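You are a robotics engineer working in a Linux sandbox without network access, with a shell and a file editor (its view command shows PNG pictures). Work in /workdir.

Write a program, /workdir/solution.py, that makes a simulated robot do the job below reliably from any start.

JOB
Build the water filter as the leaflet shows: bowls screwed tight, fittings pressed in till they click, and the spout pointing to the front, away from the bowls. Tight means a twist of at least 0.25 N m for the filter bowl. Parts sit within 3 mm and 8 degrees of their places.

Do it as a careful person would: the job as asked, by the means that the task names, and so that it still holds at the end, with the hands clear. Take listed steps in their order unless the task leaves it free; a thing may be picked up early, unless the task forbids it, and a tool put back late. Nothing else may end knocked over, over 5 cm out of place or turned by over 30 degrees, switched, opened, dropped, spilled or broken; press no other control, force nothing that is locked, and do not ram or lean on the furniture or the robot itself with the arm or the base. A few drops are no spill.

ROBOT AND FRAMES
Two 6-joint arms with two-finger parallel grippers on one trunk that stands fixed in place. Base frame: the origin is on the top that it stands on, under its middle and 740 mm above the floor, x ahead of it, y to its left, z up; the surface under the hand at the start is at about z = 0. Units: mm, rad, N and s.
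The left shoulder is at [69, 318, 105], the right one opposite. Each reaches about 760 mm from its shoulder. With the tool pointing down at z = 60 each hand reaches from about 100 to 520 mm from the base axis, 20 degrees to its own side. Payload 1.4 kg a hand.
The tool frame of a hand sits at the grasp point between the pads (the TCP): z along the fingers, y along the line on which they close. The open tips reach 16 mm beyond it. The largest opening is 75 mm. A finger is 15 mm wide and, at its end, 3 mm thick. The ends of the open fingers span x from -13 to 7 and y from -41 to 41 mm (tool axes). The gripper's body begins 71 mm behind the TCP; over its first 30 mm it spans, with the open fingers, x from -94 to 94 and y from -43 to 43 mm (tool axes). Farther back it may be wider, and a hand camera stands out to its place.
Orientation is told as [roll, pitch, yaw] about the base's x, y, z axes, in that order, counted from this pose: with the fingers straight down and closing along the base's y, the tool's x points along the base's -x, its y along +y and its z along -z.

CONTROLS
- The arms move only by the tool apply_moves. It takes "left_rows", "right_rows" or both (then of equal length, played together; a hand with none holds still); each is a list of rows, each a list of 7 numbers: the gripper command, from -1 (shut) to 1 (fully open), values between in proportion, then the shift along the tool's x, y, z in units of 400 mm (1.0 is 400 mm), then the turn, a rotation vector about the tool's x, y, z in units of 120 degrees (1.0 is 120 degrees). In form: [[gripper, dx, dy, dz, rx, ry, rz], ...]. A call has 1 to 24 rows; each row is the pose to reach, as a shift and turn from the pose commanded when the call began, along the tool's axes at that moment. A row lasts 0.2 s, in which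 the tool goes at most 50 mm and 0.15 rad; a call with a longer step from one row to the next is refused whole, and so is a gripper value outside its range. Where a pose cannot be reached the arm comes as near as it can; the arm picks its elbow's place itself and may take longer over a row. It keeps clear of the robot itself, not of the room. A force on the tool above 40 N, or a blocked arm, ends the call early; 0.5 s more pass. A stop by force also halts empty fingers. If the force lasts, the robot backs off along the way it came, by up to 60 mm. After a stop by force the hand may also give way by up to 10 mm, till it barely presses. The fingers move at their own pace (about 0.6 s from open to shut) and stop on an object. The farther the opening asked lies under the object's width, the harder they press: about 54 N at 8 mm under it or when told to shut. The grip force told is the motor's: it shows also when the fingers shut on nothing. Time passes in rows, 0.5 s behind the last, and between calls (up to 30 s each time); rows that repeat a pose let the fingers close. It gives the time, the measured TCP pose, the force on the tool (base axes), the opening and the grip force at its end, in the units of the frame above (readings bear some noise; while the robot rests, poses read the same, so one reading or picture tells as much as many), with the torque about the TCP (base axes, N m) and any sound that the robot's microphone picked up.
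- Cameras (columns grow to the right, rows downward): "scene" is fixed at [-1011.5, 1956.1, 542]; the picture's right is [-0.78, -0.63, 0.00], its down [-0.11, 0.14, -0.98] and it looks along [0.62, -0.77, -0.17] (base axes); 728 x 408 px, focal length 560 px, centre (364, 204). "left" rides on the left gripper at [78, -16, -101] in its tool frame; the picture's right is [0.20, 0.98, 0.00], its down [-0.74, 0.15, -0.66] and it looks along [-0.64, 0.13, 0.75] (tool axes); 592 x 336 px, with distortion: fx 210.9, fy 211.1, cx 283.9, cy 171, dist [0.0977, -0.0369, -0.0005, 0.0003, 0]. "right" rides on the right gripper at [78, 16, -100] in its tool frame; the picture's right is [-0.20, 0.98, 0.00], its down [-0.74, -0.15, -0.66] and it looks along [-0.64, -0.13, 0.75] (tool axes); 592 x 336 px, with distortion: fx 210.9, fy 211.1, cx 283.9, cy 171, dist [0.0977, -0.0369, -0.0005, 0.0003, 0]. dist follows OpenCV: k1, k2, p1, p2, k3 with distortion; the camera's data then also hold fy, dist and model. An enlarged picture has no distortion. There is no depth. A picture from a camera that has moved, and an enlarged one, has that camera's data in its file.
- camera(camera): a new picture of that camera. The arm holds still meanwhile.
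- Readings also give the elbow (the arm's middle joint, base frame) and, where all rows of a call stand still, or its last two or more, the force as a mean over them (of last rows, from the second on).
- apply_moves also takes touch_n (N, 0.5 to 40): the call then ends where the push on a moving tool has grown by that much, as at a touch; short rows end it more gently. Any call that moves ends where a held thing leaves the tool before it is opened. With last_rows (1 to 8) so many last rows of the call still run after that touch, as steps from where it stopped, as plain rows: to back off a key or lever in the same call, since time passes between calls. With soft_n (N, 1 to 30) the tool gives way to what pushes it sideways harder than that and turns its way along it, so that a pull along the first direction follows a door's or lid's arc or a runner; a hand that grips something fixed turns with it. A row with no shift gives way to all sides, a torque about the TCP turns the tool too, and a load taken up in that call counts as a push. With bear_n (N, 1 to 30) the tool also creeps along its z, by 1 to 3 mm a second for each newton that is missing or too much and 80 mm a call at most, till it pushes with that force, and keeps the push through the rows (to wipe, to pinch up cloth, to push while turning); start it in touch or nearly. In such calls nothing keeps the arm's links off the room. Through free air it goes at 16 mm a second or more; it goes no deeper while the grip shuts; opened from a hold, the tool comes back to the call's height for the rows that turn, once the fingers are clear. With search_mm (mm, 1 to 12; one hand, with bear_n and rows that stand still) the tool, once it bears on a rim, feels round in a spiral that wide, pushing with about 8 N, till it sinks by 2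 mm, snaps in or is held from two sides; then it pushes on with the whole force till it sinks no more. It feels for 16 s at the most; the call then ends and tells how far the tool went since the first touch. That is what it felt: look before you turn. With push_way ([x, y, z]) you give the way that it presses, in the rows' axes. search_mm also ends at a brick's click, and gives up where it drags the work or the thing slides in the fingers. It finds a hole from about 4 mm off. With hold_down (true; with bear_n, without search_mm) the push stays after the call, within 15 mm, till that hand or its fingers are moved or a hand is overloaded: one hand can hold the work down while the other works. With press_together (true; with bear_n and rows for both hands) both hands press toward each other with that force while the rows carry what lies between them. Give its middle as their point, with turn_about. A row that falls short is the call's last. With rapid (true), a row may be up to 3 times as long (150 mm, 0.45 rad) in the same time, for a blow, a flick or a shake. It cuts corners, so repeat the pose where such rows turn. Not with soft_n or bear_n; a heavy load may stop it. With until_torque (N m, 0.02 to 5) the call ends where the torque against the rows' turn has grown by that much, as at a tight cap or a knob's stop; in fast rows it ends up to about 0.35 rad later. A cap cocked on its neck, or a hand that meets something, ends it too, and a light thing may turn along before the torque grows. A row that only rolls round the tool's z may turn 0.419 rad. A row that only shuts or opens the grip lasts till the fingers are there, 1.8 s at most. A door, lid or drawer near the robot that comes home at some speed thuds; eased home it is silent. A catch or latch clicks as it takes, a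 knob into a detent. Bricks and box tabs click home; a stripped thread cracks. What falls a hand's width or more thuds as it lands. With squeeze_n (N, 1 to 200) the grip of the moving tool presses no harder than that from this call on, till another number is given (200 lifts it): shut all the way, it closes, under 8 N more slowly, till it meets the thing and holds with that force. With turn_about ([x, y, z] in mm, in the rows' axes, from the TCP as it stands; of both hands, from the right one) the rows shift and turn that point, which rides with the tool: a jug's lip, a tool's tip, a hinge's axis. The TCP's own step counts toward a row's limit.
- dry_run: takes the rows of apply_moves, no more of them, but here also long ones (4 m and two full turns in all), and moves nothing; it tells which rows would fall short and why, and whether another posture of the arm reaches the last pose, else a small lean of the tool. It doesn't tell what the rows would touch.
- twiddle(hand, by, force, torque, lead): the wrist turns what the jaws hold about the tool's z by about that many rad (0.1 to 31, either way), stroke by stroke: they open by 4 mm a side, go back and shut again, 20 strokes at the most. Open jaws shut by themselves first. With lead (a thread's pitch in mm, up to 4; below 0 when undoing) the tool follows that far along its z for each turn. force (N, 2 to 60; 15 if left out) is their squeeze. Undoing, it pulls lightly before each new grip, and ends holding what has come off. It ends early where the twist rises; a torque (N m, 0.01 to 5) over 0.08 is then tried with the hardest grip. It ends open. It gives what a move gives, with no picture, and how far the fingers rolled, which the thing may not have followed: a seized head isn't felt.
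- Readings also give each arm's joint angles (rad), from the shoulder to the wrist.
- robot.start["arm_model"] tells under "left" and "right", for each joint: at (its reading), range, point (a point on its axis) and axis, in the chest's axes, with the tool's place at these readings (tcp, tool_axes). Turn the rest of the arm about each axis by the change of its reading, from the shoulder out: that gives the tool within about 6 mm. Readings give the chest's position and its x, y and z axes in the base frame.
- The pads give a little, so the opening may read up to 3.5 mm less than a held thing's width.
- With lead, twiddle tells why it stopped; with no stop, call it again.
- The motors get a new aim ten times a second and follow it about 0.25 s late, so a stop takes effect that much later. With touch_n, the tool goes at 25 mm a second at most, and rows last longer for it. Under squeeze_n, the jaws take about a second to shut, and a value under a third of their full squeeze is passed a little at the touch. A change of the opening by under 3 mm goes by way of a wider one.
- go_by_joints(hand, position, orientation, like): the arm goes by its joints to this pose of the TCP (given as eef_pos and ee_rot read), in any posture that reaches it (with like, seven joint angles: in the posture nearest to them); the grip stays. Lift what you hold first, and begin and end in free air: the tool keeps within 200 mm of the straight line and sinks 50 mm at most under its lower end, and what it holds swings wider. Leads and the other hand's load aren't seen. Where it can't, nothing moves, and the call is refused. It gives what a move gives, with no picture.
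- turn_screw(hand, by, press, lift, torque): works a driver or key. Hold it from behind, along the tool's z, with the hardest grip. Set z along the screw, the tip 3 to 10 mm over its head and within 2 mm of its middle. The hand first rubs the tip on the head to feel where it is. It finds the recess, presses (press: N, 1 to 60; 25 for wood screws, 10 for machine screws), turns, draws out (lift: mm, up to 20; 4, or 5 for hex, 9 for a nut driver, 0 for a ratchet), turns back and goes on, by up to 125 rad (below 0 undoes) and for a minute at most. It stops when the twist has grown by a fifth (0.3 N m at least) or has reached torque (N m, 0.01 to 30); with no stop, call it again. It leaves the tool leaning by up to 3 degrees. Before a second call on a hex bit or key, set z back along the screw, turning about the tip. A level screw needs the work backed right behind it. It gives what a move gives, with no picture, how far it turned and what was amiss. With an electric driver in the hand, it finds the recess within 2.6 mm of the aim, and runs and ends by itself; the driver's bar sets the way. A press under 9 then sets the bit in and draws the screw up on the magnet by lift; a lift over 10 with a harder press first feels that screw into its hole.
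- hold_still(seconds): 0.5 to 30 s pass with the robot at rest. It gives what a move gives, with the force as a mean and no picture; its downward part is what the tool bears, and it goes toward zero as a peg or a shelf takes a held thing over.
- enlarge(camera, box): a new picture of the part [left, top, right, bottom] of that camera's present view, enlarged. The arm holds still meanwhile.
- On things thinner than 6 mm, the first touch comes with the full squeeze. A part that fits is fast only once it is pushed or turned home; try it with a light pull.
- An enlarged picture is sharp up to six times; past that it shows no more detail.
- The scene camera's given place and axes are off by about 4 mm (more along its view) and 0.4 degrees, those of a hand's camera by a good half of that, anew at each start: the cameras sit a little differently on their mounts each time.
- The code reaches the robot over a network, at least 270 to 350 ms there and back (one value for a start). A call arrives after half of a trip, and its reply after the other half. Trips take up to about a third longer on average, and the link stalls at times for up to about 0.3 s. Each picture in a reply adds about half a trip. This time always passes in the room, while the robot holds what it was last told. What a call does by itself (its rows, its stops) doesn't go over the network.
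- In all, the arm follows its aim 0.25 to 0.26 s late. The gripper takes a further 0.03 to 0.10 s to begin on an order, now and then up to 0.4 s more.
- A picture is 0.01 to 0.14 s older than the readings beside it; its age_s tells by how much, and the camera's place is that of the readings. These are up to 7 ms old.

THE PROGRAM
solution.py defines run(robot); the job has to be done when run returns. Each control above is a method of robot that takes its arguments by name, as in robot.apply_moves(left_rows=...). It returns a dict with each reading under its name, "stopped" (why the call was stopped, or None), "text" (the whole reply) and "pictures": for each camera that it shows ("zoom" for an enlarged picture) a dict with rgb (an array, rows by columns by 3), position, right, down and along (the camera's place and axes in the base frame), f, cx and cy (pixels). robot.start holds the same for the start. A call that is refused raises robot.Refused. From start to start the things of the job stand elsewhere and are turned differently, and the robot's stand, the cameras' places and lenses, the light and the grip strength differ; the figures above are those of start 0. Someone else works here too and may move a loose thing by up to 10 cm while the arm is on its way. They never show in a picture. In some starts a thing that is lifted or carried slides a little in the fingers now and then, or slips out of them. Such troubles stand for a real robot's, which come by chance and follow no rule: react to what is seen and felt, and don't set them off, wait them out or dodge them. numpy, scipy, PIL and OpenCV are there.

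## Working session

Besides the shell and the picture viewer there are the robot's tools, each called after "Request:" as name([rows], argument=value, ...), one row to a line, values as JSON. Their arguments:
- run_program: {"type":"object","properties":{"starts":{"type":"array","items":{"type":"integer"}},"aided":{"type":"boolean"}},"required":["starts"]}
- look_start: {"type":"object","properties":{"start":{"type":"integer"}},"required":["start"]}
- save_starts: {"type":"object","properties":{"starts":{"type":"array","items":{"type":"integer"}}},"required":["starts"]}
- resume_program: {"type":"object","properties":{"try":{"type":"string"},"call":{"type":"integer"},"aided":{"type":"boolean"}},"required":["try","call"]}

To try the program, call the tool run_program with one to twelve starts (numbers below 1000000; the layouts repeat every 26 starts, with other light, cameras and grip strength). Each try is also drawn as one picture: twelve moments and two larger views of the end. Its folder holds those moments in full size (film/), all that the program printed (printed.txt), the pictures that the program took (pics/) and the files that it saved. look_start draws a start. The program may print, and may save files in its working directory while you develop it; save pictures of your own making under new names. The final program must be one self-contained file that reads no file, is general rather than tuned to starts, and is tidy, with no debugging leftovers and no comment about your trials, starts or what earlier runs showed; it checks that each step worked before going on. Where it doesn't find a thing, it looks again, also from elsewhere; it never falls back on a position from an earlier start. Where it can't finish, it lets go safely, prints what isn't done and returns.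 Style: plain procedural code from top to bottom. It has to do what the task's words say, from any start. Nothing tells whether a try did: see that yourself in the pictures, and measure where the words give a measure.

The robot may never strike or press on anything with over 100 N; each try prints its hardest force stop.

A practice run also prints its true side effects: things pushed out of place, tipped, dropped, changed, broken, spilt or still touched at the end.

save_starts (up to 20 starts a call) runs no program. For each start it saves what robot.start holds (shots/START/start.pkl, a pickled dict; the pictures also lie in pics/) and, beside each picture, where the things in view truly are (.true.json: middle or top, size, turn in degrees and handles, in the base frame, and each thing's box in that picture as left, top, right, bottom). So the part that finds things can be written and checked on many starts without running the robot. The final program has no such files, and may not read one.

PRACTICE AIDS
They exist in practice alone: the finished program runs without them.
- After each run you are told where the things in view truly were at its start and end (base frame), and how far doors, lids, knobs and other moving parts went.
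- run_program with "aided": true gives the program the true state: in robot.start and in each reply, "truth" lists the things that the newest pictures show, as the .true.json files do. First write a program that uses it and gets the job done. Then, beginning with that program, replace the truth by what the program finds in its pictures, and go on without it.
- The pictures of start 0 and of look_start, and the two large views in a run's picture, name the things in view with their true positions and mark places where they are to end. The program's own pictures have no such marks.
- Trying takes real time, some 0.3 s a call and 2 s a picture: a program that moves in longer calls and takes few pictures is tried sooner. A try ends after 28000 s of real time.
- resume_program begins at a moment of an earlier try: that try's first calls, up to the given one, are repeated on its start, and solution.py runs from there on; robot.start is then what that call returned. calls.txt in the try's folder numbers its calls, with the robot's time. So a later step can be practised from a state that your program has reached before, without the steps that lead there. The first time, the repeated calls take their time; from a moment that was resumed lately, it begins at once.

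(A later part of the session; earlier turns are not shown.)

```bash
cd /workdir && cat src/d_clear.py src/e_move.py
```

```text
# ---------------------------------------------------------------- clearance
# The arm is a set of balls. An obstacle is (pose of its middle, half sizes, round or not, slack); slack
# is credited to things that the fingers are meant to come close to.

def finger_balls():
    balls = []
    for z, back, thickness in ((14.5, -3, 3), (8, -10, 4.5), (0, -18, 6), (-10, -27, 7.5), (-22, -38, 11),
                               (-35, -50, 15), (-48, -76, 19), (-61, -94, 22)):
        r = thickness / 2
        count = int(np.clip((7 - back) / (1.5 * thickness), 2, 5))
        balls += [(x, r, z, r) for x in np.linspace(back + r, 7 - r, count)]
    return np.array(balls)


FINGER = finger_balls()
PALM = np.array([(x, y, -72, 15) for x in (-82, -57, -32, -7) for y in (-26, 0, 26)]
                + [(-44, 0, z, 30) for z in (-105, -135, -165)] + [(-85, 0, -95, 15)])


def hand_balls(hand, opening):
    side = -SIDE[hand]
    finger = FINGER + [0, opening / 2, 0, 0]
    camera = [(x, side * x / 5, -118 + x / 10, 7) for x in (0, 20, 40, 60)] + [(84, side * 17, -108, 17)]
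    return np.vstack([finger, finger * [1, -1, 1, 1], PALM, camera])


def part_balls(kind, frame):
    """Balls that stand for a part: along the axis of thin pieces, round the rims of thick ones."""
    balls = []
    for start, end, radius in HULLS[kind]:
        length = np.linalg.norm(np.subtract(end, start))
        r = min(radius, length / 2, 8)
        turns = np.arange(0, 360, 45) * DEG if radius > 1.5 * r else [0]
        wide = radius - r if radius > 1.5 * r else 0
        points = [(wide * np.cos(a), wide * np.sin(a), z) for a in turns
                  for z in np.linspace(r, length - r, int(length / (3 * r + wide)) + 1 + (length > 2 * r))]
        balls += [(*p, r if wide else radius) for p in place(frame @ frame_along(start, end), points)]
    return np.array(balls)


def rod(start, end, radius, slack=0):
    half = np.linalg.norm(np.subtract(end, start)) / 2
    return frame_along(start, end) @ shift(0, 0, half), (radius, radius, half), True, slack


def block(frame, half, slack=0):
    return frame, half, False, slack


def part_rods(kind, frame, slack=0):
    return [rod(place(frame, a), place(frame, b), radius, slack) for a, b, radius in HULLS[kind]]


def distances(points, obstacle):
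    frame, half, is_round, slack = obstacle
    local = np.abs((points - frame[:3, 3]) @ frame[:3, :3])
    if is_round:
        a, b = np.hypot(local[..., 0], local[..., 1]) - half[0], local[..., 2] - half[2]
        return np.hypot(np.maximum(a, 0), np.maximum(b, 0)) + np.minimum(np.maximum(a, b), 0) + slack
    over = local - half
    return np.linalg.norm(np.maximum(over, 0), axis=-1) + np.minimum(over.max(-1), 0) + slack


def feet_obstacles():
    """The mast and both arms' feet."""
    out = [rod((0, 0, 0), (0, 0, 48), 52), rod((0, 0, 0), (0, 0, 100), 42), rod((0, 0, 90), (-165, 0, 570), 22)]
    for y in (-300, 300):
        out += [block(shift(60, y, 0), (38, 102, 8)), rod((60, y, 0), (60, y, 80), 42)]
    return out


def other_hand(hand):
    return "left" if hand == "right" else "right"


def robot_obstacles(hand):
    """The robot's own parts that an arm can hit."""
    other = other_hand(hand)
    frames = [foot(other) @ frame for frame in links(other, joints_now(other))]
    shoulder, elbow, pitch, swing, tool = (frames[i] for i in (1, 2, 3, 4, 6))
    return feet_obstacles() + [rod(place(shoulder, (0, 0, -40)), place(shoulder, (0, 0, 305)), 45),
                               rod(place(elbow, (-30, 0, 50)), place(pitch, (0, 0, 0)), 45),
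                               rod(place(pitch, (0, 0, 40)), place(swing, (0, 0, -40)), 85),
                               block(tool @ shift(0, 0, -75), (105, 65, 95))]


def base_obstacles(slack=0):
    base = WORLD["base"]
    if base is None:
        return []
    out = [block(base, (155, 60, DECK), slack)]
    for spots, top, radius in ((PORTS, PORT_TOP, 11), (HEADS, HEAD_TOP, 23), (HEADS, PEG_TOP, 7)):
        out += [rod(place(base, (x, y, 0)), place(base, (x, y, top)), radius, slack / 2) for x, y in spots]
    for part in WORLD["fitted"]:
        out += part_rods(part["kind"], base @ part["seat"], slack / 2 if part["kind"] == "ring" else 0)
    return out


def thing_obstacles(skip=None, slack=0):
    """All that stands on the table. With slack, the hand may come close to low and flat things."""
    out = [block(shift(300, 0, -500), (3000, 3000, 500), slack)] + base_obstacles(slack)
    out += [block(frame, half, slack if half[2] < 20 else 0) for frame, half, _, _ in WORLD["fixtures"]]
    return out + [piece for part in WORLD["loose"] if part is not skip for piece in part_rods(part["kind"], part["pose"])]


def clearance(hand, q, opening, obstacles, load=None, limit=40.0):
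    """For each posture, the least distance of the arm and its load to the obstacles and to itself."""
    q = np.atleast_2d(q)
    _, shoulder, elbow, pitch, swing, _, tool = (foot(hand) @ frame for frame in links(hand, q))
    balls = hand_balls(hand, opening)
    balls = balls if load is None else np.vstack([balls, load])
    near = place(tool, balls[:, :3])
    local = place(inv(shoulder), near)
    own = np.linalg.norm(local - np.clip(local, [0, 0, 0], [0, 0, 264]), axis=-1) - 42 - balls[:, 3]
    least = np.minimum(own.min(1), limit)
    points = np.concatenate([near, place(swing, [(55, 0, 0)]), place(pitch, [(0, 0, 0), (45, 0, -35)]),
                             place(elbow, [(x, 0, 55) for x in (0, 60, 120, 180)]),
                             place(shoulder, [(0, 0, z) for z in (140, 200, 264)])], 1)
    radii = np.r_[balls[:, 3], 36, 42, 30, [38] * 4, 38, 42, 45]
    low, high = (points - radii[:, None]).min((0, 1)), (points + radii[:, None]).max((0, 1))
    for obstacle in obstacles:
        frame, half = obstacle[:2]
        reach = np.abs(frame[:3, :3]) @ half + limit
        close = (np.abs(points - frame[:3, 3]) < reach + radii[:, None]).all(-1) if (
            (frame[:3, 3] + reach > low) & (frame[:3, 3] - reach < high)).all() else None
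        if close is not None and close.any():
            rows, columns = np.nonzero(close)
            np.minimum.at(least, rows, distances(points[close], obstacle) - radii[columns])
    return least


# ---------------------------------------------------------------- moving

def take_readings(reply):
    for hand, arm in ARMS.items():
        turn = Rotation.from_euler("xyz", reply[f"{hand}_ee_rot"]).as_matrix()
        read = solve_joints(hand, pose(turn @ DOWN[:3, :3], reply[f"{hand}_eef_pos"]))
        if np.isnan(read).any():
            angles, side = np.delete(reply[f"{hand}_joint angles"], 2), SIDE[hand]
            read = (angles - [0, 0, 0, 0, np.pi / 2, 0]) * [-side, 1, 1, 1, side, side]
        arm["play"][0] = np.clip(arm["play"][0] - (read - arm.get("read", read))[0], -BASE_PLAY, BASE_PLAY)
        arm.update(read=read, width=reply[f"{hand}_width"], force=np.array(reply[f"{hand}_force"]),
                   moment=np.array(reply[f"{hand}_moment"]))
    WORLD["heard"] += " ".join(line for line in reply["text"].splitlines() if line.startswith("heard"))


def steps_needed(poses, step, turn):
    change = inv(poses[:-1]) @ poses[1:]
    turns = np.arccos(np.clip((np.trace(change[:, :3, :3], axis1=1, axis2=2) - 1) / 2, -1, 1))
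    return np.maximum(np.linalg.norm(change[:, :3, 3], axis=1) / step, turns / turn)


def send(hand, orders, rest=2, **options):
    """Plays a list of motor aims, then stands still for some rows. Raises Trouble if the call is stopped."""
    arm = ARMS[hand]
    aims = [arm["order"]]
    for order in np.clip(orders, LOW - [0, 0, 0.1, 0, 0, 0], HIGH):
        between = np.linspace(aims[-1], order, 9)
        count = int(8 * steps_needed(links(hand, between)[-1], 46, 0.14).max()) + 1
        aims += list(np.linspace(aims[-1], order, count + 1)[1:])
    aims = aims[1:] + [aims[-1]] * rest
    for first in range(0, len(aims), 24):
        batch = np.array(aims[first:first + 24])
        changes = inv(links(hand, arm["order"])[-1]) @ links(hand, batch)[-1]
        rows = [[arm["grip"], *(to_six(change) / np.repeat([400, 120 * DEG], 3)).tolist()] for change in changes]
        reply = WORLD["robot"].apply_moves(**{f"{hand}_rows": rows}, **options)
        take_readings(reply)
        arm["order"] = batch[-1]
        if reply["stopped"]:
            arm["order"], arm["lost"] = arm["read"].copy(), True
            raise Trouble(f"the {hand} arm was stopped: {reply['stopped']}")


def renew_order(hand):
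    """Rows count from the last order, which a stop leaves unknown: gives one in absolute terms."""
    arm = ARMS[hand]
    tool = links(hand, arm["order"])[-1]
    turn = Rotation.from_matrix((tool @ DOWN)[:3, :3]).as_euler("xyz")
    arm["lost"] = False
    try:
        take_readings(WORLD["robot"].go_by_joints(hand=hand, position=tool[:3, 3].tolist(), orientation=turn.tolist()))
    except WORLD["robot"].Refused:
        arm["lost"] = True


def friction(hand, q):
    """How far each joint trails its motor's aim. At the shoulder that grows with the arm's reach."""
    shoulder, _, wrist = links(hand, q)[1:4]
    return FRICTION + [0, 0.0031 * DEG * np.linalg.norm((wrist - shoulder)[:2, 3]), 0, 0, 0, 0]


def follow(hand, path, push=0, rest=2, learn=0.8, **options):
    """Moves through true joint angles. Each motor is led by its friction, by its last seen sag, and by
    the deflection that a wanted push (joint torques) needs."""
    arm = ARMS[hand]
    first = last = joints_now(hand)
    orders = []
    for q in path:
        going = np.abs(q - last) > 0.04 * DEG
        arm["way"] = np.where(going, np.sign(q - last), 0.5 * arm["way"])
        lead = arm["way"] * friction(hand, q)
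        play = np.r_[BASE_PLAY * arm["way"][0] if going[0] else -arm["play"][0], np.zeros(5)]
        orders.append(read_joints(hand, q) + play + lead + arm["sag"] + push / STIFFNESS)
        last = np.where(going, q, last)
    send(hand, orders, rest, **options)
    if learn:
        sag = np.clip(arm["order"] - arm["read"] - lead, -1.5 * DEG, 1.5 * DEG)
        arm["sag"] = arm["sag"] + going * learn * (sag - arm["sag"])


def miss(hand, goal, tip):
    """How far a point of the tool's frame is from where the goal pose would put it."""
    return place(goal, tip) - place(tool_now(hand), tip)


def settle(hand, goal, back, within, tip=(0, 0, 8), tries=6):
    """Works the tool onto a pose in free air. The joints stick in small moves, so it comes from the same
    way back each time, till it is within the tolerances along the room's axes."""
    arm, q = ARMS[hand], reachable(hand, goal)
    away = reachable(hand, pose(place=back) @ goal) - q
    away = np.where(away < 0, -1, 1) * np.maximum(np.abs(away), LEAST_MOVE)
    for turn in range(tries):
        if np.linalg.norm(miss(hand, goal, tip) / within) < 1 + 0.15 * turn:
            return
        follow(hand, q + np.outer([1, 1.1, 0.6, 0.25, 0], away), learn=0.6 if turn else 0.9)
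        arm["play"][0] = -BASE_PLAY * arm["way"][0]


def reachable(hand, tools):
    q = joints_for(hand, tools)
    if np.min(joint_room(hand, q)) < -0.02:
        raise Trouble(f"a pose is out of the {hand} arm's reach")
    return q


def straight(start, end, step=12.0):
    six = to_six(inv(start) @ end)
    count = int(max(np.linalg.norm(six[:3]) / step, np.linalg.norm(six[3:]) / (step / 200))) + 1
    return np.array([start @ from_six(six * k / count) for k in range(1, count + 1)])


def glide(hand, goal, step=12.0, **options):
    follow(hand, reachable(hand, straight(tool_now(hand), goal, step)), **options)


def set_opening(hand, opening, **options):
    arm = ARMS[hand]
    arm["grip"] = float(np.clip(2 * opening / FULL_OPENING - 1, -1, 1))
    send(hand, [arm["order"]], rest=3, **options)


def load_balls(hand):
    held = ARMS[hand]["held"]
    return None if held is None else part_balls(held["kind"], held["in_hand"])


def travel(hand, goal, opening=None):
    """Goes to true joint angles by a way that keeps clear of everything known."""
    arm = ARMS[hand]
    start, load = joints_now(hand), load_balls(hand)
    wide = max(arm["width"], opening or 0)
    obstacles = thing_obstacles() + robot_obstacles(hand)
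    ends = np.array([start, goal])
    at_ends = clearance(hand, ends, wide, obstacles, load)
    end_points = tool_at(hand, ends)[:, :3, 3]
    lifts = shift(0, 0, np.array([20, 45, 80, 130]))[:, None] @ tool_at(hand, ends)
    raised = ends[RANDOM.integers(2, size=90)] + RANDOM.normal(size=(90, 6)) * [0.15, 0.3, 0.25, 0.3, 0.2, 0.3]
    raised += RANDOM.random((90, 1)) * [0, -0.6, -0.1, -0.3, 0, 0]
    upright = np.array([(q[0], -0.2, 1.3, 1.0, 0, q[5]) for q in ends])
    nodes = np.vstack([ends, joints_for(hand, lifts).reshape(-1, 6), upright, raised])
    nodes = nodes[np.r_[True, True, joint_room(hand, nodes[2:]) > 0.02]]

    def is_clear(q, margin):
        away = np.linalg.norm(tool_at(hand, q)[:, None, :3, 3] - end_points, axis=-1)
        needed = np.minimum(margin, (np.minimum(at_ends, margin) - 3 + 0.12 * away).min(1))
        return clearance(hand, q, wide, obstacles, load) >= needed

    for margin in (28, 15, 7):
        free = nodes[np.r_[True, True, is_clear(nodes[2:], margin)]]
        cost = np.linalg.norm((free[:, None] - free) * [450, 400, 350, 240, 170, 100], axis=-1) + 25
        checked = set()
        for _ in range(150):
            length, before = dijkstra(cost, indices=1, return_predecessors=True)
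            if not np.isfinite(length[0]):
                break
            route = [0]
            while route[-1] != 1:
                route.append(before[route[-1]])
            legs = list(zip(route, route[1:]))
            for a, b in (leg for leg in legs if leg not in checked):
                if not is_clear(np.linspace(free[a], free[b], int(cost[a, b] / 12) + 2), margin).all():
                    cost[a, b] = cost[b, a] = np.inf
                    break
                checked.add((a, b))
            else:
                if opening is not None:
                    arm["grip"] = 2 * opening / FULL_OPENING - 1
                for a, b in legs:
                    fine = np.linspace(free[a], free[b], 21)
                    count = int(20 * steps_needed(links(hand, fine)[-1], 40, 0.13).max()) + 1
                    eased = np.r_[np.arange(1, count) / count, 1 - 0.4 / count, 1]
                    follow(hand, free[a] + eased[:, None] * (free[b] - free[a]), rest=3 if b == 1 else 0, learn=0.8 * (b == 1))
                if arm["lost"]:
                    renew_order(hand)
                return
    raise Trouble(f"no clear way for the {hand} arm")


def park(hand):
    """Raises an arm out of the other's way."""
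    goal = np.array([0.9 * SIDE[hand], -0.2, 1.3, 1.0, 0, 0])
    if np.abs(joints_now(hand) - goal).max() > 0.15:
        travel(hand, goal)
```

```bash
cd /workdir && cat src/f_see.py src/g_survey.py
```

```text
# ---------------------------------------------------------------- pictures

def camera_pose(picture):
    u, _, v = np.linalg.svd(np.stack([picture["right"], picture["down"], picture["along"]], 1))
    return pose(u @ v, picture["position"])


def lens(picture, squared):
    k = picture.get("dist", (0, 0))
    squared = np.minimum(squared, 3.2)
    return 1 + k[0] * squared + k[1] * squared ** 2


def to_pixels(view, points):
    """Points in the camera's frame to columns and rows."""
    flat = points[..., :2] / np.maximum(points[..., 2:], 1e-3)
    flat = flat * lens(view, (flat ** 2).sum(-1, keepdims=True))
    return flat * [view["f"], view.get("fy", view["f"])] + [view["cx"] - 0.5, view["cy"] - 0.5]


def to_rays(view, pixels):
    bent = (pixels - [view["cx"] - 0.5, view["cy"] - 0.5]) / [view["f"], view.get("fy", view["f"])]
    flat = bent
    for _ in range(10):
        flat = bent / lens(view, (flat ** 2).sum(-1, keepdims=True))
    return unit(np.concatenate([flat, np.ones_like(flat[..., :1])], -1))


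def pick(image, pixels, outside=0):
    """The image's values at any array of pixel places."""
    flat = np.clip(pixels.reshape(-1, 2), -9, 9999).astype(np.float32)
    padded = np.pad(flat, ((0, 512 - len(flat) % 512), (0, 0))).reshape(-1, 512, 2)
    values = cv2.remap(image, padded, None, cv2.INTER_LINEAR, borderValue=(outside,) * 4)
    return values.reshape(-1, *image.shape[2:])[:len(flat)].reshape(pixels.shape[:-1] + image.shape[2:])


def view_camera(view):
    """The true pose of the camera that took a picture, by the present calibration."""
    hand = view["hand"]
    return tool_at(hand, true_joints(ARMS[hand]["error"], view["read"])) @ camera_mount(hand)


def open_pixels(view, hand, opening, shape):
    """1 where the hand's own fingers and palm don't hide the room."""
    mask = np.ones(shape, np.float32)
    outline = np.array([(7, 3, 16), (-3, 3, 16), (7, 8, -10), (-27, 8, -10), (7, 23, -60), (-52, 16, -38)])
    finger = np.vstack([outline, outline * [1, 0, 1]]) + [0, opening / 2, 0]
    palm = np.array(list(itertools.product((-95, 7), (-62, 62), (-58, -72))))
    for points in (finger, finger * [1, -1, 1], palm):
        pixels = to_pixels(view, place(inv(camera_mount(hand)), points))
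        cv2.fillConvexPoly(mask, cv2.convexHull(np.clip(pixels, -9999, 9999).astype(np.int32)), 0)
    return cv2.erode(mask, np.ones((2 * int(view["f"] / 130) + 1,) * 2))


def take_view(hand, points=None):
    """A picture from a hand's camera; with points (base frame), one enlarged around them."""
    arm, robot = ARMS[hand], WORLD["robot"]
    if points is None:
        picture = robot.camera(camera=hand)["pictures"][hand]
    else:
        pixels = to_pixels(arm["lens"], place(inv(tool_now(hand) @ camera_mount(hand)), points))
        size = np.array(arm["lens"]["rgb"].shape[1::-1])
        low, high = np.clip(pixels.min(0) - 14, 0, size), np.clip(pixels.max(0) + 14, 0, size)
        half = size * np.clip(((high - low) / size).max(), 0.25, 1) / 2
        middle = np.clip((low + high) / 2, half, size - half)
        box = [int(round(value)) for value in np.r_[middle - half, middle + half]]
        picture = robot.enlarge(camera=hand, box=box)["pictures"]["zoom"]
    read = solve_joints(hand, camera_pose(picture) @ inv(arm["mount"]))
    view = dict(picture, hand=hand, opening=arm["width"],
                read=(arm["read"] if np.isnan(read).any() else read) + arm["play"])
    return prepare(view)


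def prepare(view):
    """Adds to a picture its unhidden part, the tones in which edges are sought, and its balanced colours."""
    rgb = cv2.GaussianBlur(view["rgb"].astype(np.float32), (0, 0), 0.7) + 2
    view["open"] = open_pixels(view, view["hand"], view["opening"], rgb.shape[:2])
    light = np.log(rgb + 23)
    grey = light.mean(2, keepdims=True)
    view["tone"] = 0.6 * grey + 1.2 * (light - grey)
    pale = (view["open"] > 0) & (rgb.min(2) > 0.72 * rgb.max(2)) & (rgb[..., 1] < 1.1 * rgb[..., ::2].max(2))
    view["balanced"] = rgb / (np.median(rgb[pale], 0) if pale.sum() > 500 else 140)
    return view


# ---------------------------------------------------------------- fitting outlines

def is_inside(body, points):
    r, z, outer, inner = np.hypot(points[..., 0], points[..., 1]), points[..., 2], body["outer"], body["inner"]
    inside = (z > outer[0, 1] + 0.2) & (z < outer[-1, 1] - 0.2) & (r < np.interp(z, outer[:, 1], outer[:, 0]) - 0.2)
    return inside & (r > np.interp(z, inner[:, 1], inner[:, 0]) + 0.2) if len(inner) else inside


def lathe_edges(body, eye, step):
    """Points and directions of a lathe's circles, and of its sides as seen from the eye."""
    points, directions = [np.zeros((0, 3))], [np.zeros((0, 3))]
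    for r, z in body["circles"]:
        a = np.linspace(0, 2 * np.pi, int(np.clip(2 * np.pi * r / step, 8, 100)), endpoint=False)
        points.append(np.stack([r * np.cos(a), r * np.sin(a), 0 * a + z], 1))
        directions.append(np.stack([-np.sin(a), np.cos(a), 0 * a], 1))
    for (r0, z0), (r1, z1) in zip(body["outer"], body["outer"][1:]):
        cosine = (r0 + (r1 - r0) / (z1 - z0) * (eye[2] - z0)) / np.hypot(eye[0], eye[1])
        if z1 - z0 >= 4 and abs(cosine) < 1:
            count = int(np.clip((z1 - z0) / step, 2, 60))
            for a in np.arctan2(eye[1], eye[0]) + np.array([1, -1]) * np.arccos(cosine):
                start, end = (np.array([r * np.cos(a), r * np.sin(a), z]) for r, z in ((r0, z0), (r1, z1)))
                points.append(start + (np.arange(count)[:, None] + 0.5) / count * (end - start))
                directions.append(np.tile(unit(end - start), (count, 1)))
    return np.vstack(points), np.vstack(directions)


def outline(shape, eye, focal):
    """The edges of a shape that it doesn't hide itself, about four pixels apart, in the shape's frame."""
    points, directions = [], []
    for body, at in shape:
        local = place(inv(at), eye)
        p, d = lathe_edges(body, local, max(1.0, 4 * np.linalg.norm(local) / focal))
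        points.append(place(at, p))
        directions.append(d @ at[:3, :3].T)
    points, directions = np.vstack(points), np.vstack(directions)
    rays = points[:, None] + unit(eye - points)[:, None] * np.r_[0.7, 1.5:15:1.5, 15:120:5][:, None]
    shown = np.ones(len(points), bool)
    for body, at in shape:
        shown &= ~is_inside(body, place(inv(at), rays)).any(1)
    return points[shown], directions[shown]


def in_sight(points, eye, obstacles):
    rays = points[:, None] + (eye - points)[:, None] * np.linspace(0.02, 0.9, 28)[:, None]
    shown = np.ones(len(points), bool)
    for obstacle in obstacles:
        shown &= distances(rays, obstacle).min(1) > 0
    return shown


def find_edges(view, pixels, normals, spread):
    """Along each normal, the offset of the best edge near the pixel, and how distinct it is (0 to 1)."""
    reach = int(2.5 * spread) + 3
    steps = np.arange(-reach, reach + 0.1, 0.5)
    lines = pixels[:, None] + normals[:, None] * steps[:, None]
    along = (normals[:, ::-1] * [1, -1])[:, None]
    tones = pick(view["tone"], np.clip(np.array([lines - along, lines, lines + along]), 0,
                                       np.array(view["tone"].shape[1::-1]) - 1)).mean(0)
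    slope = np.linalg.norm(tones[:, 2:] - tones[:, :-2], axis=2)
    inner, steps = slope[:, 1:-1], steps[2:-2]
    distinct = np.where((inner >= slope[:, :-2]) & (inner > slope[:, 2:]), inner ** 2 / (inner ** 2 + 0.04 ** 2), 0)
    best = (distinct * np.sqrt(inner) * np.exp(-0.5 * (steps / spread) ** 2)).argmax(1)
    a, b, c = (slope[np.arange(len(best)), best + k] for k in range(3))
    between = np.clip(0.25 * (a - c) / np.minimum(a - 2 * b + c, -1e-6), -0.25, 0.25)
    return steps[best] + between, distinct[np.arange(len(best)), best]


def fit(views, shape, guess, doubt, search=3.0, hiders=()):
    """Moves a shape from its guessed pose till its edges lie on the pictures' edges. The doubt is the guess's
    spread along and about its own axes, search the distance in mm over which an edge is sought.
    Gives the pose, the share of edges found, their number, and the weight of the measurement."""
    cameras = [view_camera(view) for view in views]
    six, prior, samples = np.zeros(6), np.diag(1 / np.square(doubt)), []
    for turn, share in enumerate((1, 0.8, 0.6, 0.45, 0.3, 0.15, 0, 0)):
        frame = guess @ from_six(six)
        if turn % 4 == 0:
            samples = []
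            for view, camera in zip(views, cameras):
                points, directions = outline(shape, place(inv(frame), camera[:3, 3]), view["f"])
                seen = pick(view["open"], to_pixels(view, place(inv(camera) @ frame, points))) > 0.99
                seen[seen] = in_sight(place(frame, points[seen]), camera[:3, 3], hiders)
                if seen.sum() >= 6:
                    samples.append((view, inv(camera), points[seen], directions[seen]))
            if not samples:
                return {"pose": guess, "score": 0.0, "count": 0, "weight": np.zeros((6, 6))}
        rows = []
        for view, to_camera, points, directions in samples:
            local = place(to_camera @ frame, points)
            pixels = to_pixels(view, local)
            normals = unit(to_pixels(view, place(to_camera @ frame, points + 0.1 * directions)) - pixels + 1e-9)
            normals = normals[:, ::-1] * [1, -1]
            scale = view["f"] / np.linalg.norm(local, axis=1).mean()
            least = max(1.0, 0.35 * scale)
            spread = least + share * max(search * scale - least, 0)
            offsets, distinct = find_edges(view, pixels, normals, spread)
            pulls = np.stack([((to_pixels(view, place(to_camera @ frame, points + 0.01 * e)) - pixels) * normals).sum(1)
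                              for e in np.eye(3)], 1) / 0.01
            rows.append(np.c_[np.c_[pulls, np.cross(points, pulls), offsets] / spread, distinct])
        slopes, offsets, distinct = (np.vstack(rows)[:, k] for k in (slice(6), 6, 7))
        change = np.zeros(6)
        for _ in range(4):
            weights = distinct / (1 + 4 * (offsets - slopes @ change) ** 2)
            weight = slopes.T @ (slopes * weights[:, None])
            change = np.linalg.solve(weight + prior, slopes.T @ (weights * offsets) - prior @ six)
        six = to_six(from_six(six) @ from_six(change))
    found = distinct * (np.abs(offsets - slopes @ change) < 0.8)
    return {"pose": guess @ from_six(six), "score": found.mean(), "count": len(found), "weight": weight}


# ---------------------------------------------------------------- colours

# Hue, its tolerance, and the least saturation.
TINTS = {"red": (0, 13, 0.45), "orange": (24, 11, 0.52), "blue": (217, 17, 0.42), "wood": (22, 12, 0.3),
         "yellow": (46, 10, 0.42), "purple": (272, 25, 0.25)}


def colour_map(balanced, colour):
    """How well each pixel has a colour (0 to 1), in a picture where the table's grey is 1."""
    hue, strength, value = cv2.split(cv2.cvtColor(balanced, cv2.COLOR_RGB2HSV))

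    def over(x, limit, soft):
        return np.clip((x - limit) / soft + 0.5, 0, 1)
    if colour == "black":
        return over(-value, -0.6, 0.15) * over(-strength, -0.35, 0.1)
    if colour == "white":
        return over(value, 1.1, 0.2) * over(-strength, -0.2, 0.1)
    if colour == "chrome":
        return over(value, 0.55, 0.2) * over(-strength, -0.35, 0.2)
    middle, width, least = TINTS[colour]
    return over(-np.abs((hue - middle + 180) % 360 - 180), -width, 4) * over(strength, least, 0.1) * (value > 0.15)


# ---------------------------------------------------------------- calibration on the base

def colour_spots(view, colour, height):
    """Where the small blobs of a colour would be if they were at this height."""
    mask = (colour_map(view["balanced"], colour) * view["open"] > 0.5).astype(np.uint8)
    _, _, stats, middles = cv2.connectedComponentsWithStats(mask)
    camera = view_camera(view)
    rays = to_rays(view, middles[1:]) @ camera[:3, :3].T
    far = (height - camera[2, 3]) / np.minimum(rays[:, 2], -1e-3)
    size = np.sqrt(stats[1:, 4]) * far / view["f"]
    return (camera[:3, 3] + far[:, None] * rays)[(size > 11) & (size < 45) & (far < 700)]


def sight_base(view, hiders=()):
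    """Finds the base in one picture from its orange, blue and red ports, wherever it stands."""
    spots = [colour_spots(view, colour, PORT_TOP - 5) for colour in ("orange", "blue", "red")]
    guesses, span = [], PORTS[2][0] - PORTS[0][0]
    for orange, blue, red in itertools.product(*spots):
        wrong = np.linalg.norm(orange + red - 2 * blue) + 0.5 * abs(np.linalg.norm(red - orange) - span)
        if wrong < 45:
            guesses.append((wrong, orange, blue, red))
    best, eye = None, view_camera(view)[:3, 3]
    for _, *found in sorted(guesses, key=lambda guess: guess[0])[:3]:
        orange, _, red = found = eye + (np.array(found) - eye) * span / np.linalg.norm(found[2] - found[0])
        guess = (pose(place=found.mean(0)) @ about(2, np.arctan2(*(red - orange)[1::-1]))
                 @ shift(-PORTS[1][0], -PORTS[1][1], 5 - PORT_TOP))
        for tilt in (0, -0.07, 0.07):
            line = shift(0, PORTS[1][1], PORT_TOP - 5)
            result = fit([view], BASE, guess @ line @ about(0, tilt) @ inv(line), (15, 15, 15, 0.1, 0.1, 0.1), 6, hiders)
            result = fit([view], BASE, result["pose"], (15, 15, 15, 0.1, 0.1, 0.1), 2, hiders)
            if result["count"] > 80 and result["score"] > (best["score"] if best else 0.55):
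                best = result
            if best and best["score"] > 0.7:
                return best
    return best


def calibrate():
    """Finds the arms' errors and the base's place that best explain all sightings of the base. In the
    middle of an arm's range, with the tool pointing down, its readings of place are nearly true."""
    count, base = len(ERROR_SPREAD), WORLD["base"]
    x = np.r_[ARMS["left"]["error"], ARMS["right"]["error"], base[:2, 3], np.arctan2(base[1, 0], base[0, 0])]
    prior = np.diag(np.r_[ERROR_SPREAD, ERROR_SPREAD, 1e6, 1e6, 1e3] ** -2)
    terms = [(hand, None, None, np.eye(3) / 2.5 ** 2) for hand in SIDE]
    for view, seen, weight in WORLD["sightings"]:
        spread = inv(weight + 1e-6 * np.eye(6)) + np.diag(np.r_[[0.5] * 3, [0.1 * DEG] * 3] ** 2)
        terms.append((view["hand"], view, inv(seen), inv(spread)))

    def adopt(x):
        ARMS["left"]["error"], ARMS["right"]["error"] = x[:count], x[count:-3]
        WORLD["base"] = shift(x[-3], x[-2], 0) @ about(2, x[-1])

    def mismatch(x, hand, view, unseen):
        adopt(x)
        if view is None:
            return (tool_at(hand, true_joints(ARMS[hand]["error"], HOME)) - links(hand, HOME)[-1])[:3, 3]
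        return to_six(unseen @ inv(view_camera(view)) @ WORLD["base"])

    for turn in range(5):
        matrix, vector = prior.copy(), -prior @ x
        for *term, weight in terms:
            residual = mismatch(x, *term)
            first = 0 if term[0] == "left" else count
            slopes = np.zeros((len(residual), len(x)))
            for k in [*range(first, first + count), -3, -2, -1]:
                slopes[:, k] = (mismatch(x + 1e-5 * np.eye(len(x))[k], *term) - residual) / 1e-5
            weight = weight / (1 + (turn > 1) * residual @ weight @ residual / 20)
            matrix += slopes.T @ weight @ slopes
            vector -= slopes.T @ weight @ residual
        x = x + np.linalg.solve(matrix, vector)
    adopt(x)


def add_sighting(view):
    """Adds a picture to the calibration if the base shows in it, sharpened by an enlarged one."""
    result = sight_base(view)
    if result is None and sum(v["hand"] == view["hand"] for v, _, _ in WORLD["sightings"]) >= 3:
        result = fit([view], BASE, WORLD["base"], (5, 5, 5, 0.015, 0.015, 0.015), 5)
        result = result if result["score"] > 0.6 and result["count"] > 60 else None
    if result is None:
        return
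    marks = place(result["pose"], [(x + dx, y + dy, z) for x, y in PORTS + HEADS
                                   for dx, dy, z in ((-15, -15, DECK), (15, 15, DECK), (0, 0, PEG_TOP))])
    zoom = take_view(view["hand"], marks)
    sharper = fit([zoom], BASE, result["pose"], (5, 5, 5, 0.03, 0.03, 0.03), 2)
    if sharper["score"] > 0.5:
        view, result = zoom, sharper
    if WORLD["base"] is None:
        WORLD["base"] = result["pose"]
    WORLD["sightings"].append((view, inv(view_camera(view)) @ result["pose"], result["weight"]))
    calibrate()


# ---------------------------------------------------------------- looking round

TABLE = np.array(list(itertools.product(np.arange(30, 600, 40), np.arange(-250, 640, 40), [20.0])))


def look_outs(hand):
    """Postures, high above everything, from which the hand's camera looks down."""
    q = RANDOM.uniform([-1.7, -0.7, 0.6, 0.3, -0.9, -1.95], [1.7, 0.9, 2.0, 1.42, 0.9, 1.95], (30000, 6))
    tools = tool_at(hand, q)
    tips = place(tools, [(0, 40, 16), (0, -40, 16), (-94, 60, -52), (-94, -60, -52), (90, 0, -95)])
    lowest = tips[..., 2].min(1)
    keep = ((lowest > 180) & (lowest < 290) & (tips[..., 0].max(1) < 530) & (tips[..., 0].min(1) > 40)
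            & (tips[..., 1].max(1) < 680) & (tips[..., 1].min(1) > -380) & ((tools @ [-0.35, 0, 0.93, 0])[:, 2] < -0.6))
    q = q[keep][:1200]
    return q[clearance(hand, q, FULL_OPENING, robot_obstacles(hand) + thing_obstacles(), load_balls(hand)) > 30]


def sight_quality(hand, q, points):
    """For each posture and point, how well the camera would see it (0 to 1), and the direction of sight."""
    arm = ARMS[hand]
    cameras = tool_at(hand, q) @ camera_mount(hand)
    local = place(inv(cameras), points)
    shown = cv2.erode(open_pixels(arm["lens"], hand, arm["width"], arm["lens"]["rgb"].shape[:2]),
                      np.ones((25, 25)), borderValue=0)
    rays = unit(points - cameras[:, None, :3, 3])
    return (pick(shown, to_pixels(arm["lens"], local)) * np.clip(350 / np.linalg.norm(local, axis=-1), 0, 1) ** 2
            * np.clip(-rays[..., 2] / 0.8, 0, 1) ** 2), rays


def survey_arm(hand, seen):
    """Takes pictures till the arm is calibrated and has covered its side of the table."""
    pool, visited, views = look_outs(hand), [], []
    own = np.clip(1 + SIDE[hand] * (TABLE[:, 1] - 50) / 200, 0.05, 1)
    for turn in range(16):
        quality, _ = sight_quality(hand, pool, TABLE)
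        gain = quality @ (own * 0.4 ** seen)
        sightings = sum(view["hand"] == hand for view, _, _ in WORLD["sightings"])
        if sightings >= 6 and gain.max() < 8:
            break
        worth = gain / gain.max()
        if WORLD["base"] is None:
            worth = quality @ (0.4 ** seen * (np.abs(TABLE[:, 0] - 380) < 100) * (np.abs(TABLE[:, 1] - 200) < 260))
        elif sightings < 6:
            marks = place(WORLD["base"], [(*spot, PORT_TOP) for spot in PORTS + HEADS])
            sight = sight_quality(hand, pool, marks)[0]
            worth = (0.5 + worth) * np.sqrt(sight[:, :3].min(1) * sight.mean(1))
        if visited:
            worth = worth * np.clip(np.linalg.norm(pool[:, None] - visited, axis=-1).min(1), 0, 1.2)
        cost = np.abs(pool - joints_now(hand)).max(1)
        visited.append(pool[(worth / (1 + 0.1 * cost)).argmax()])
        travel(hand, visited[-1])
        views.append(take_view(hand))
        add_sighting(views[-1])
        seen += sight_quality(hand, joints_now(hand)[None], TABLE)[0][0]
    return views
```

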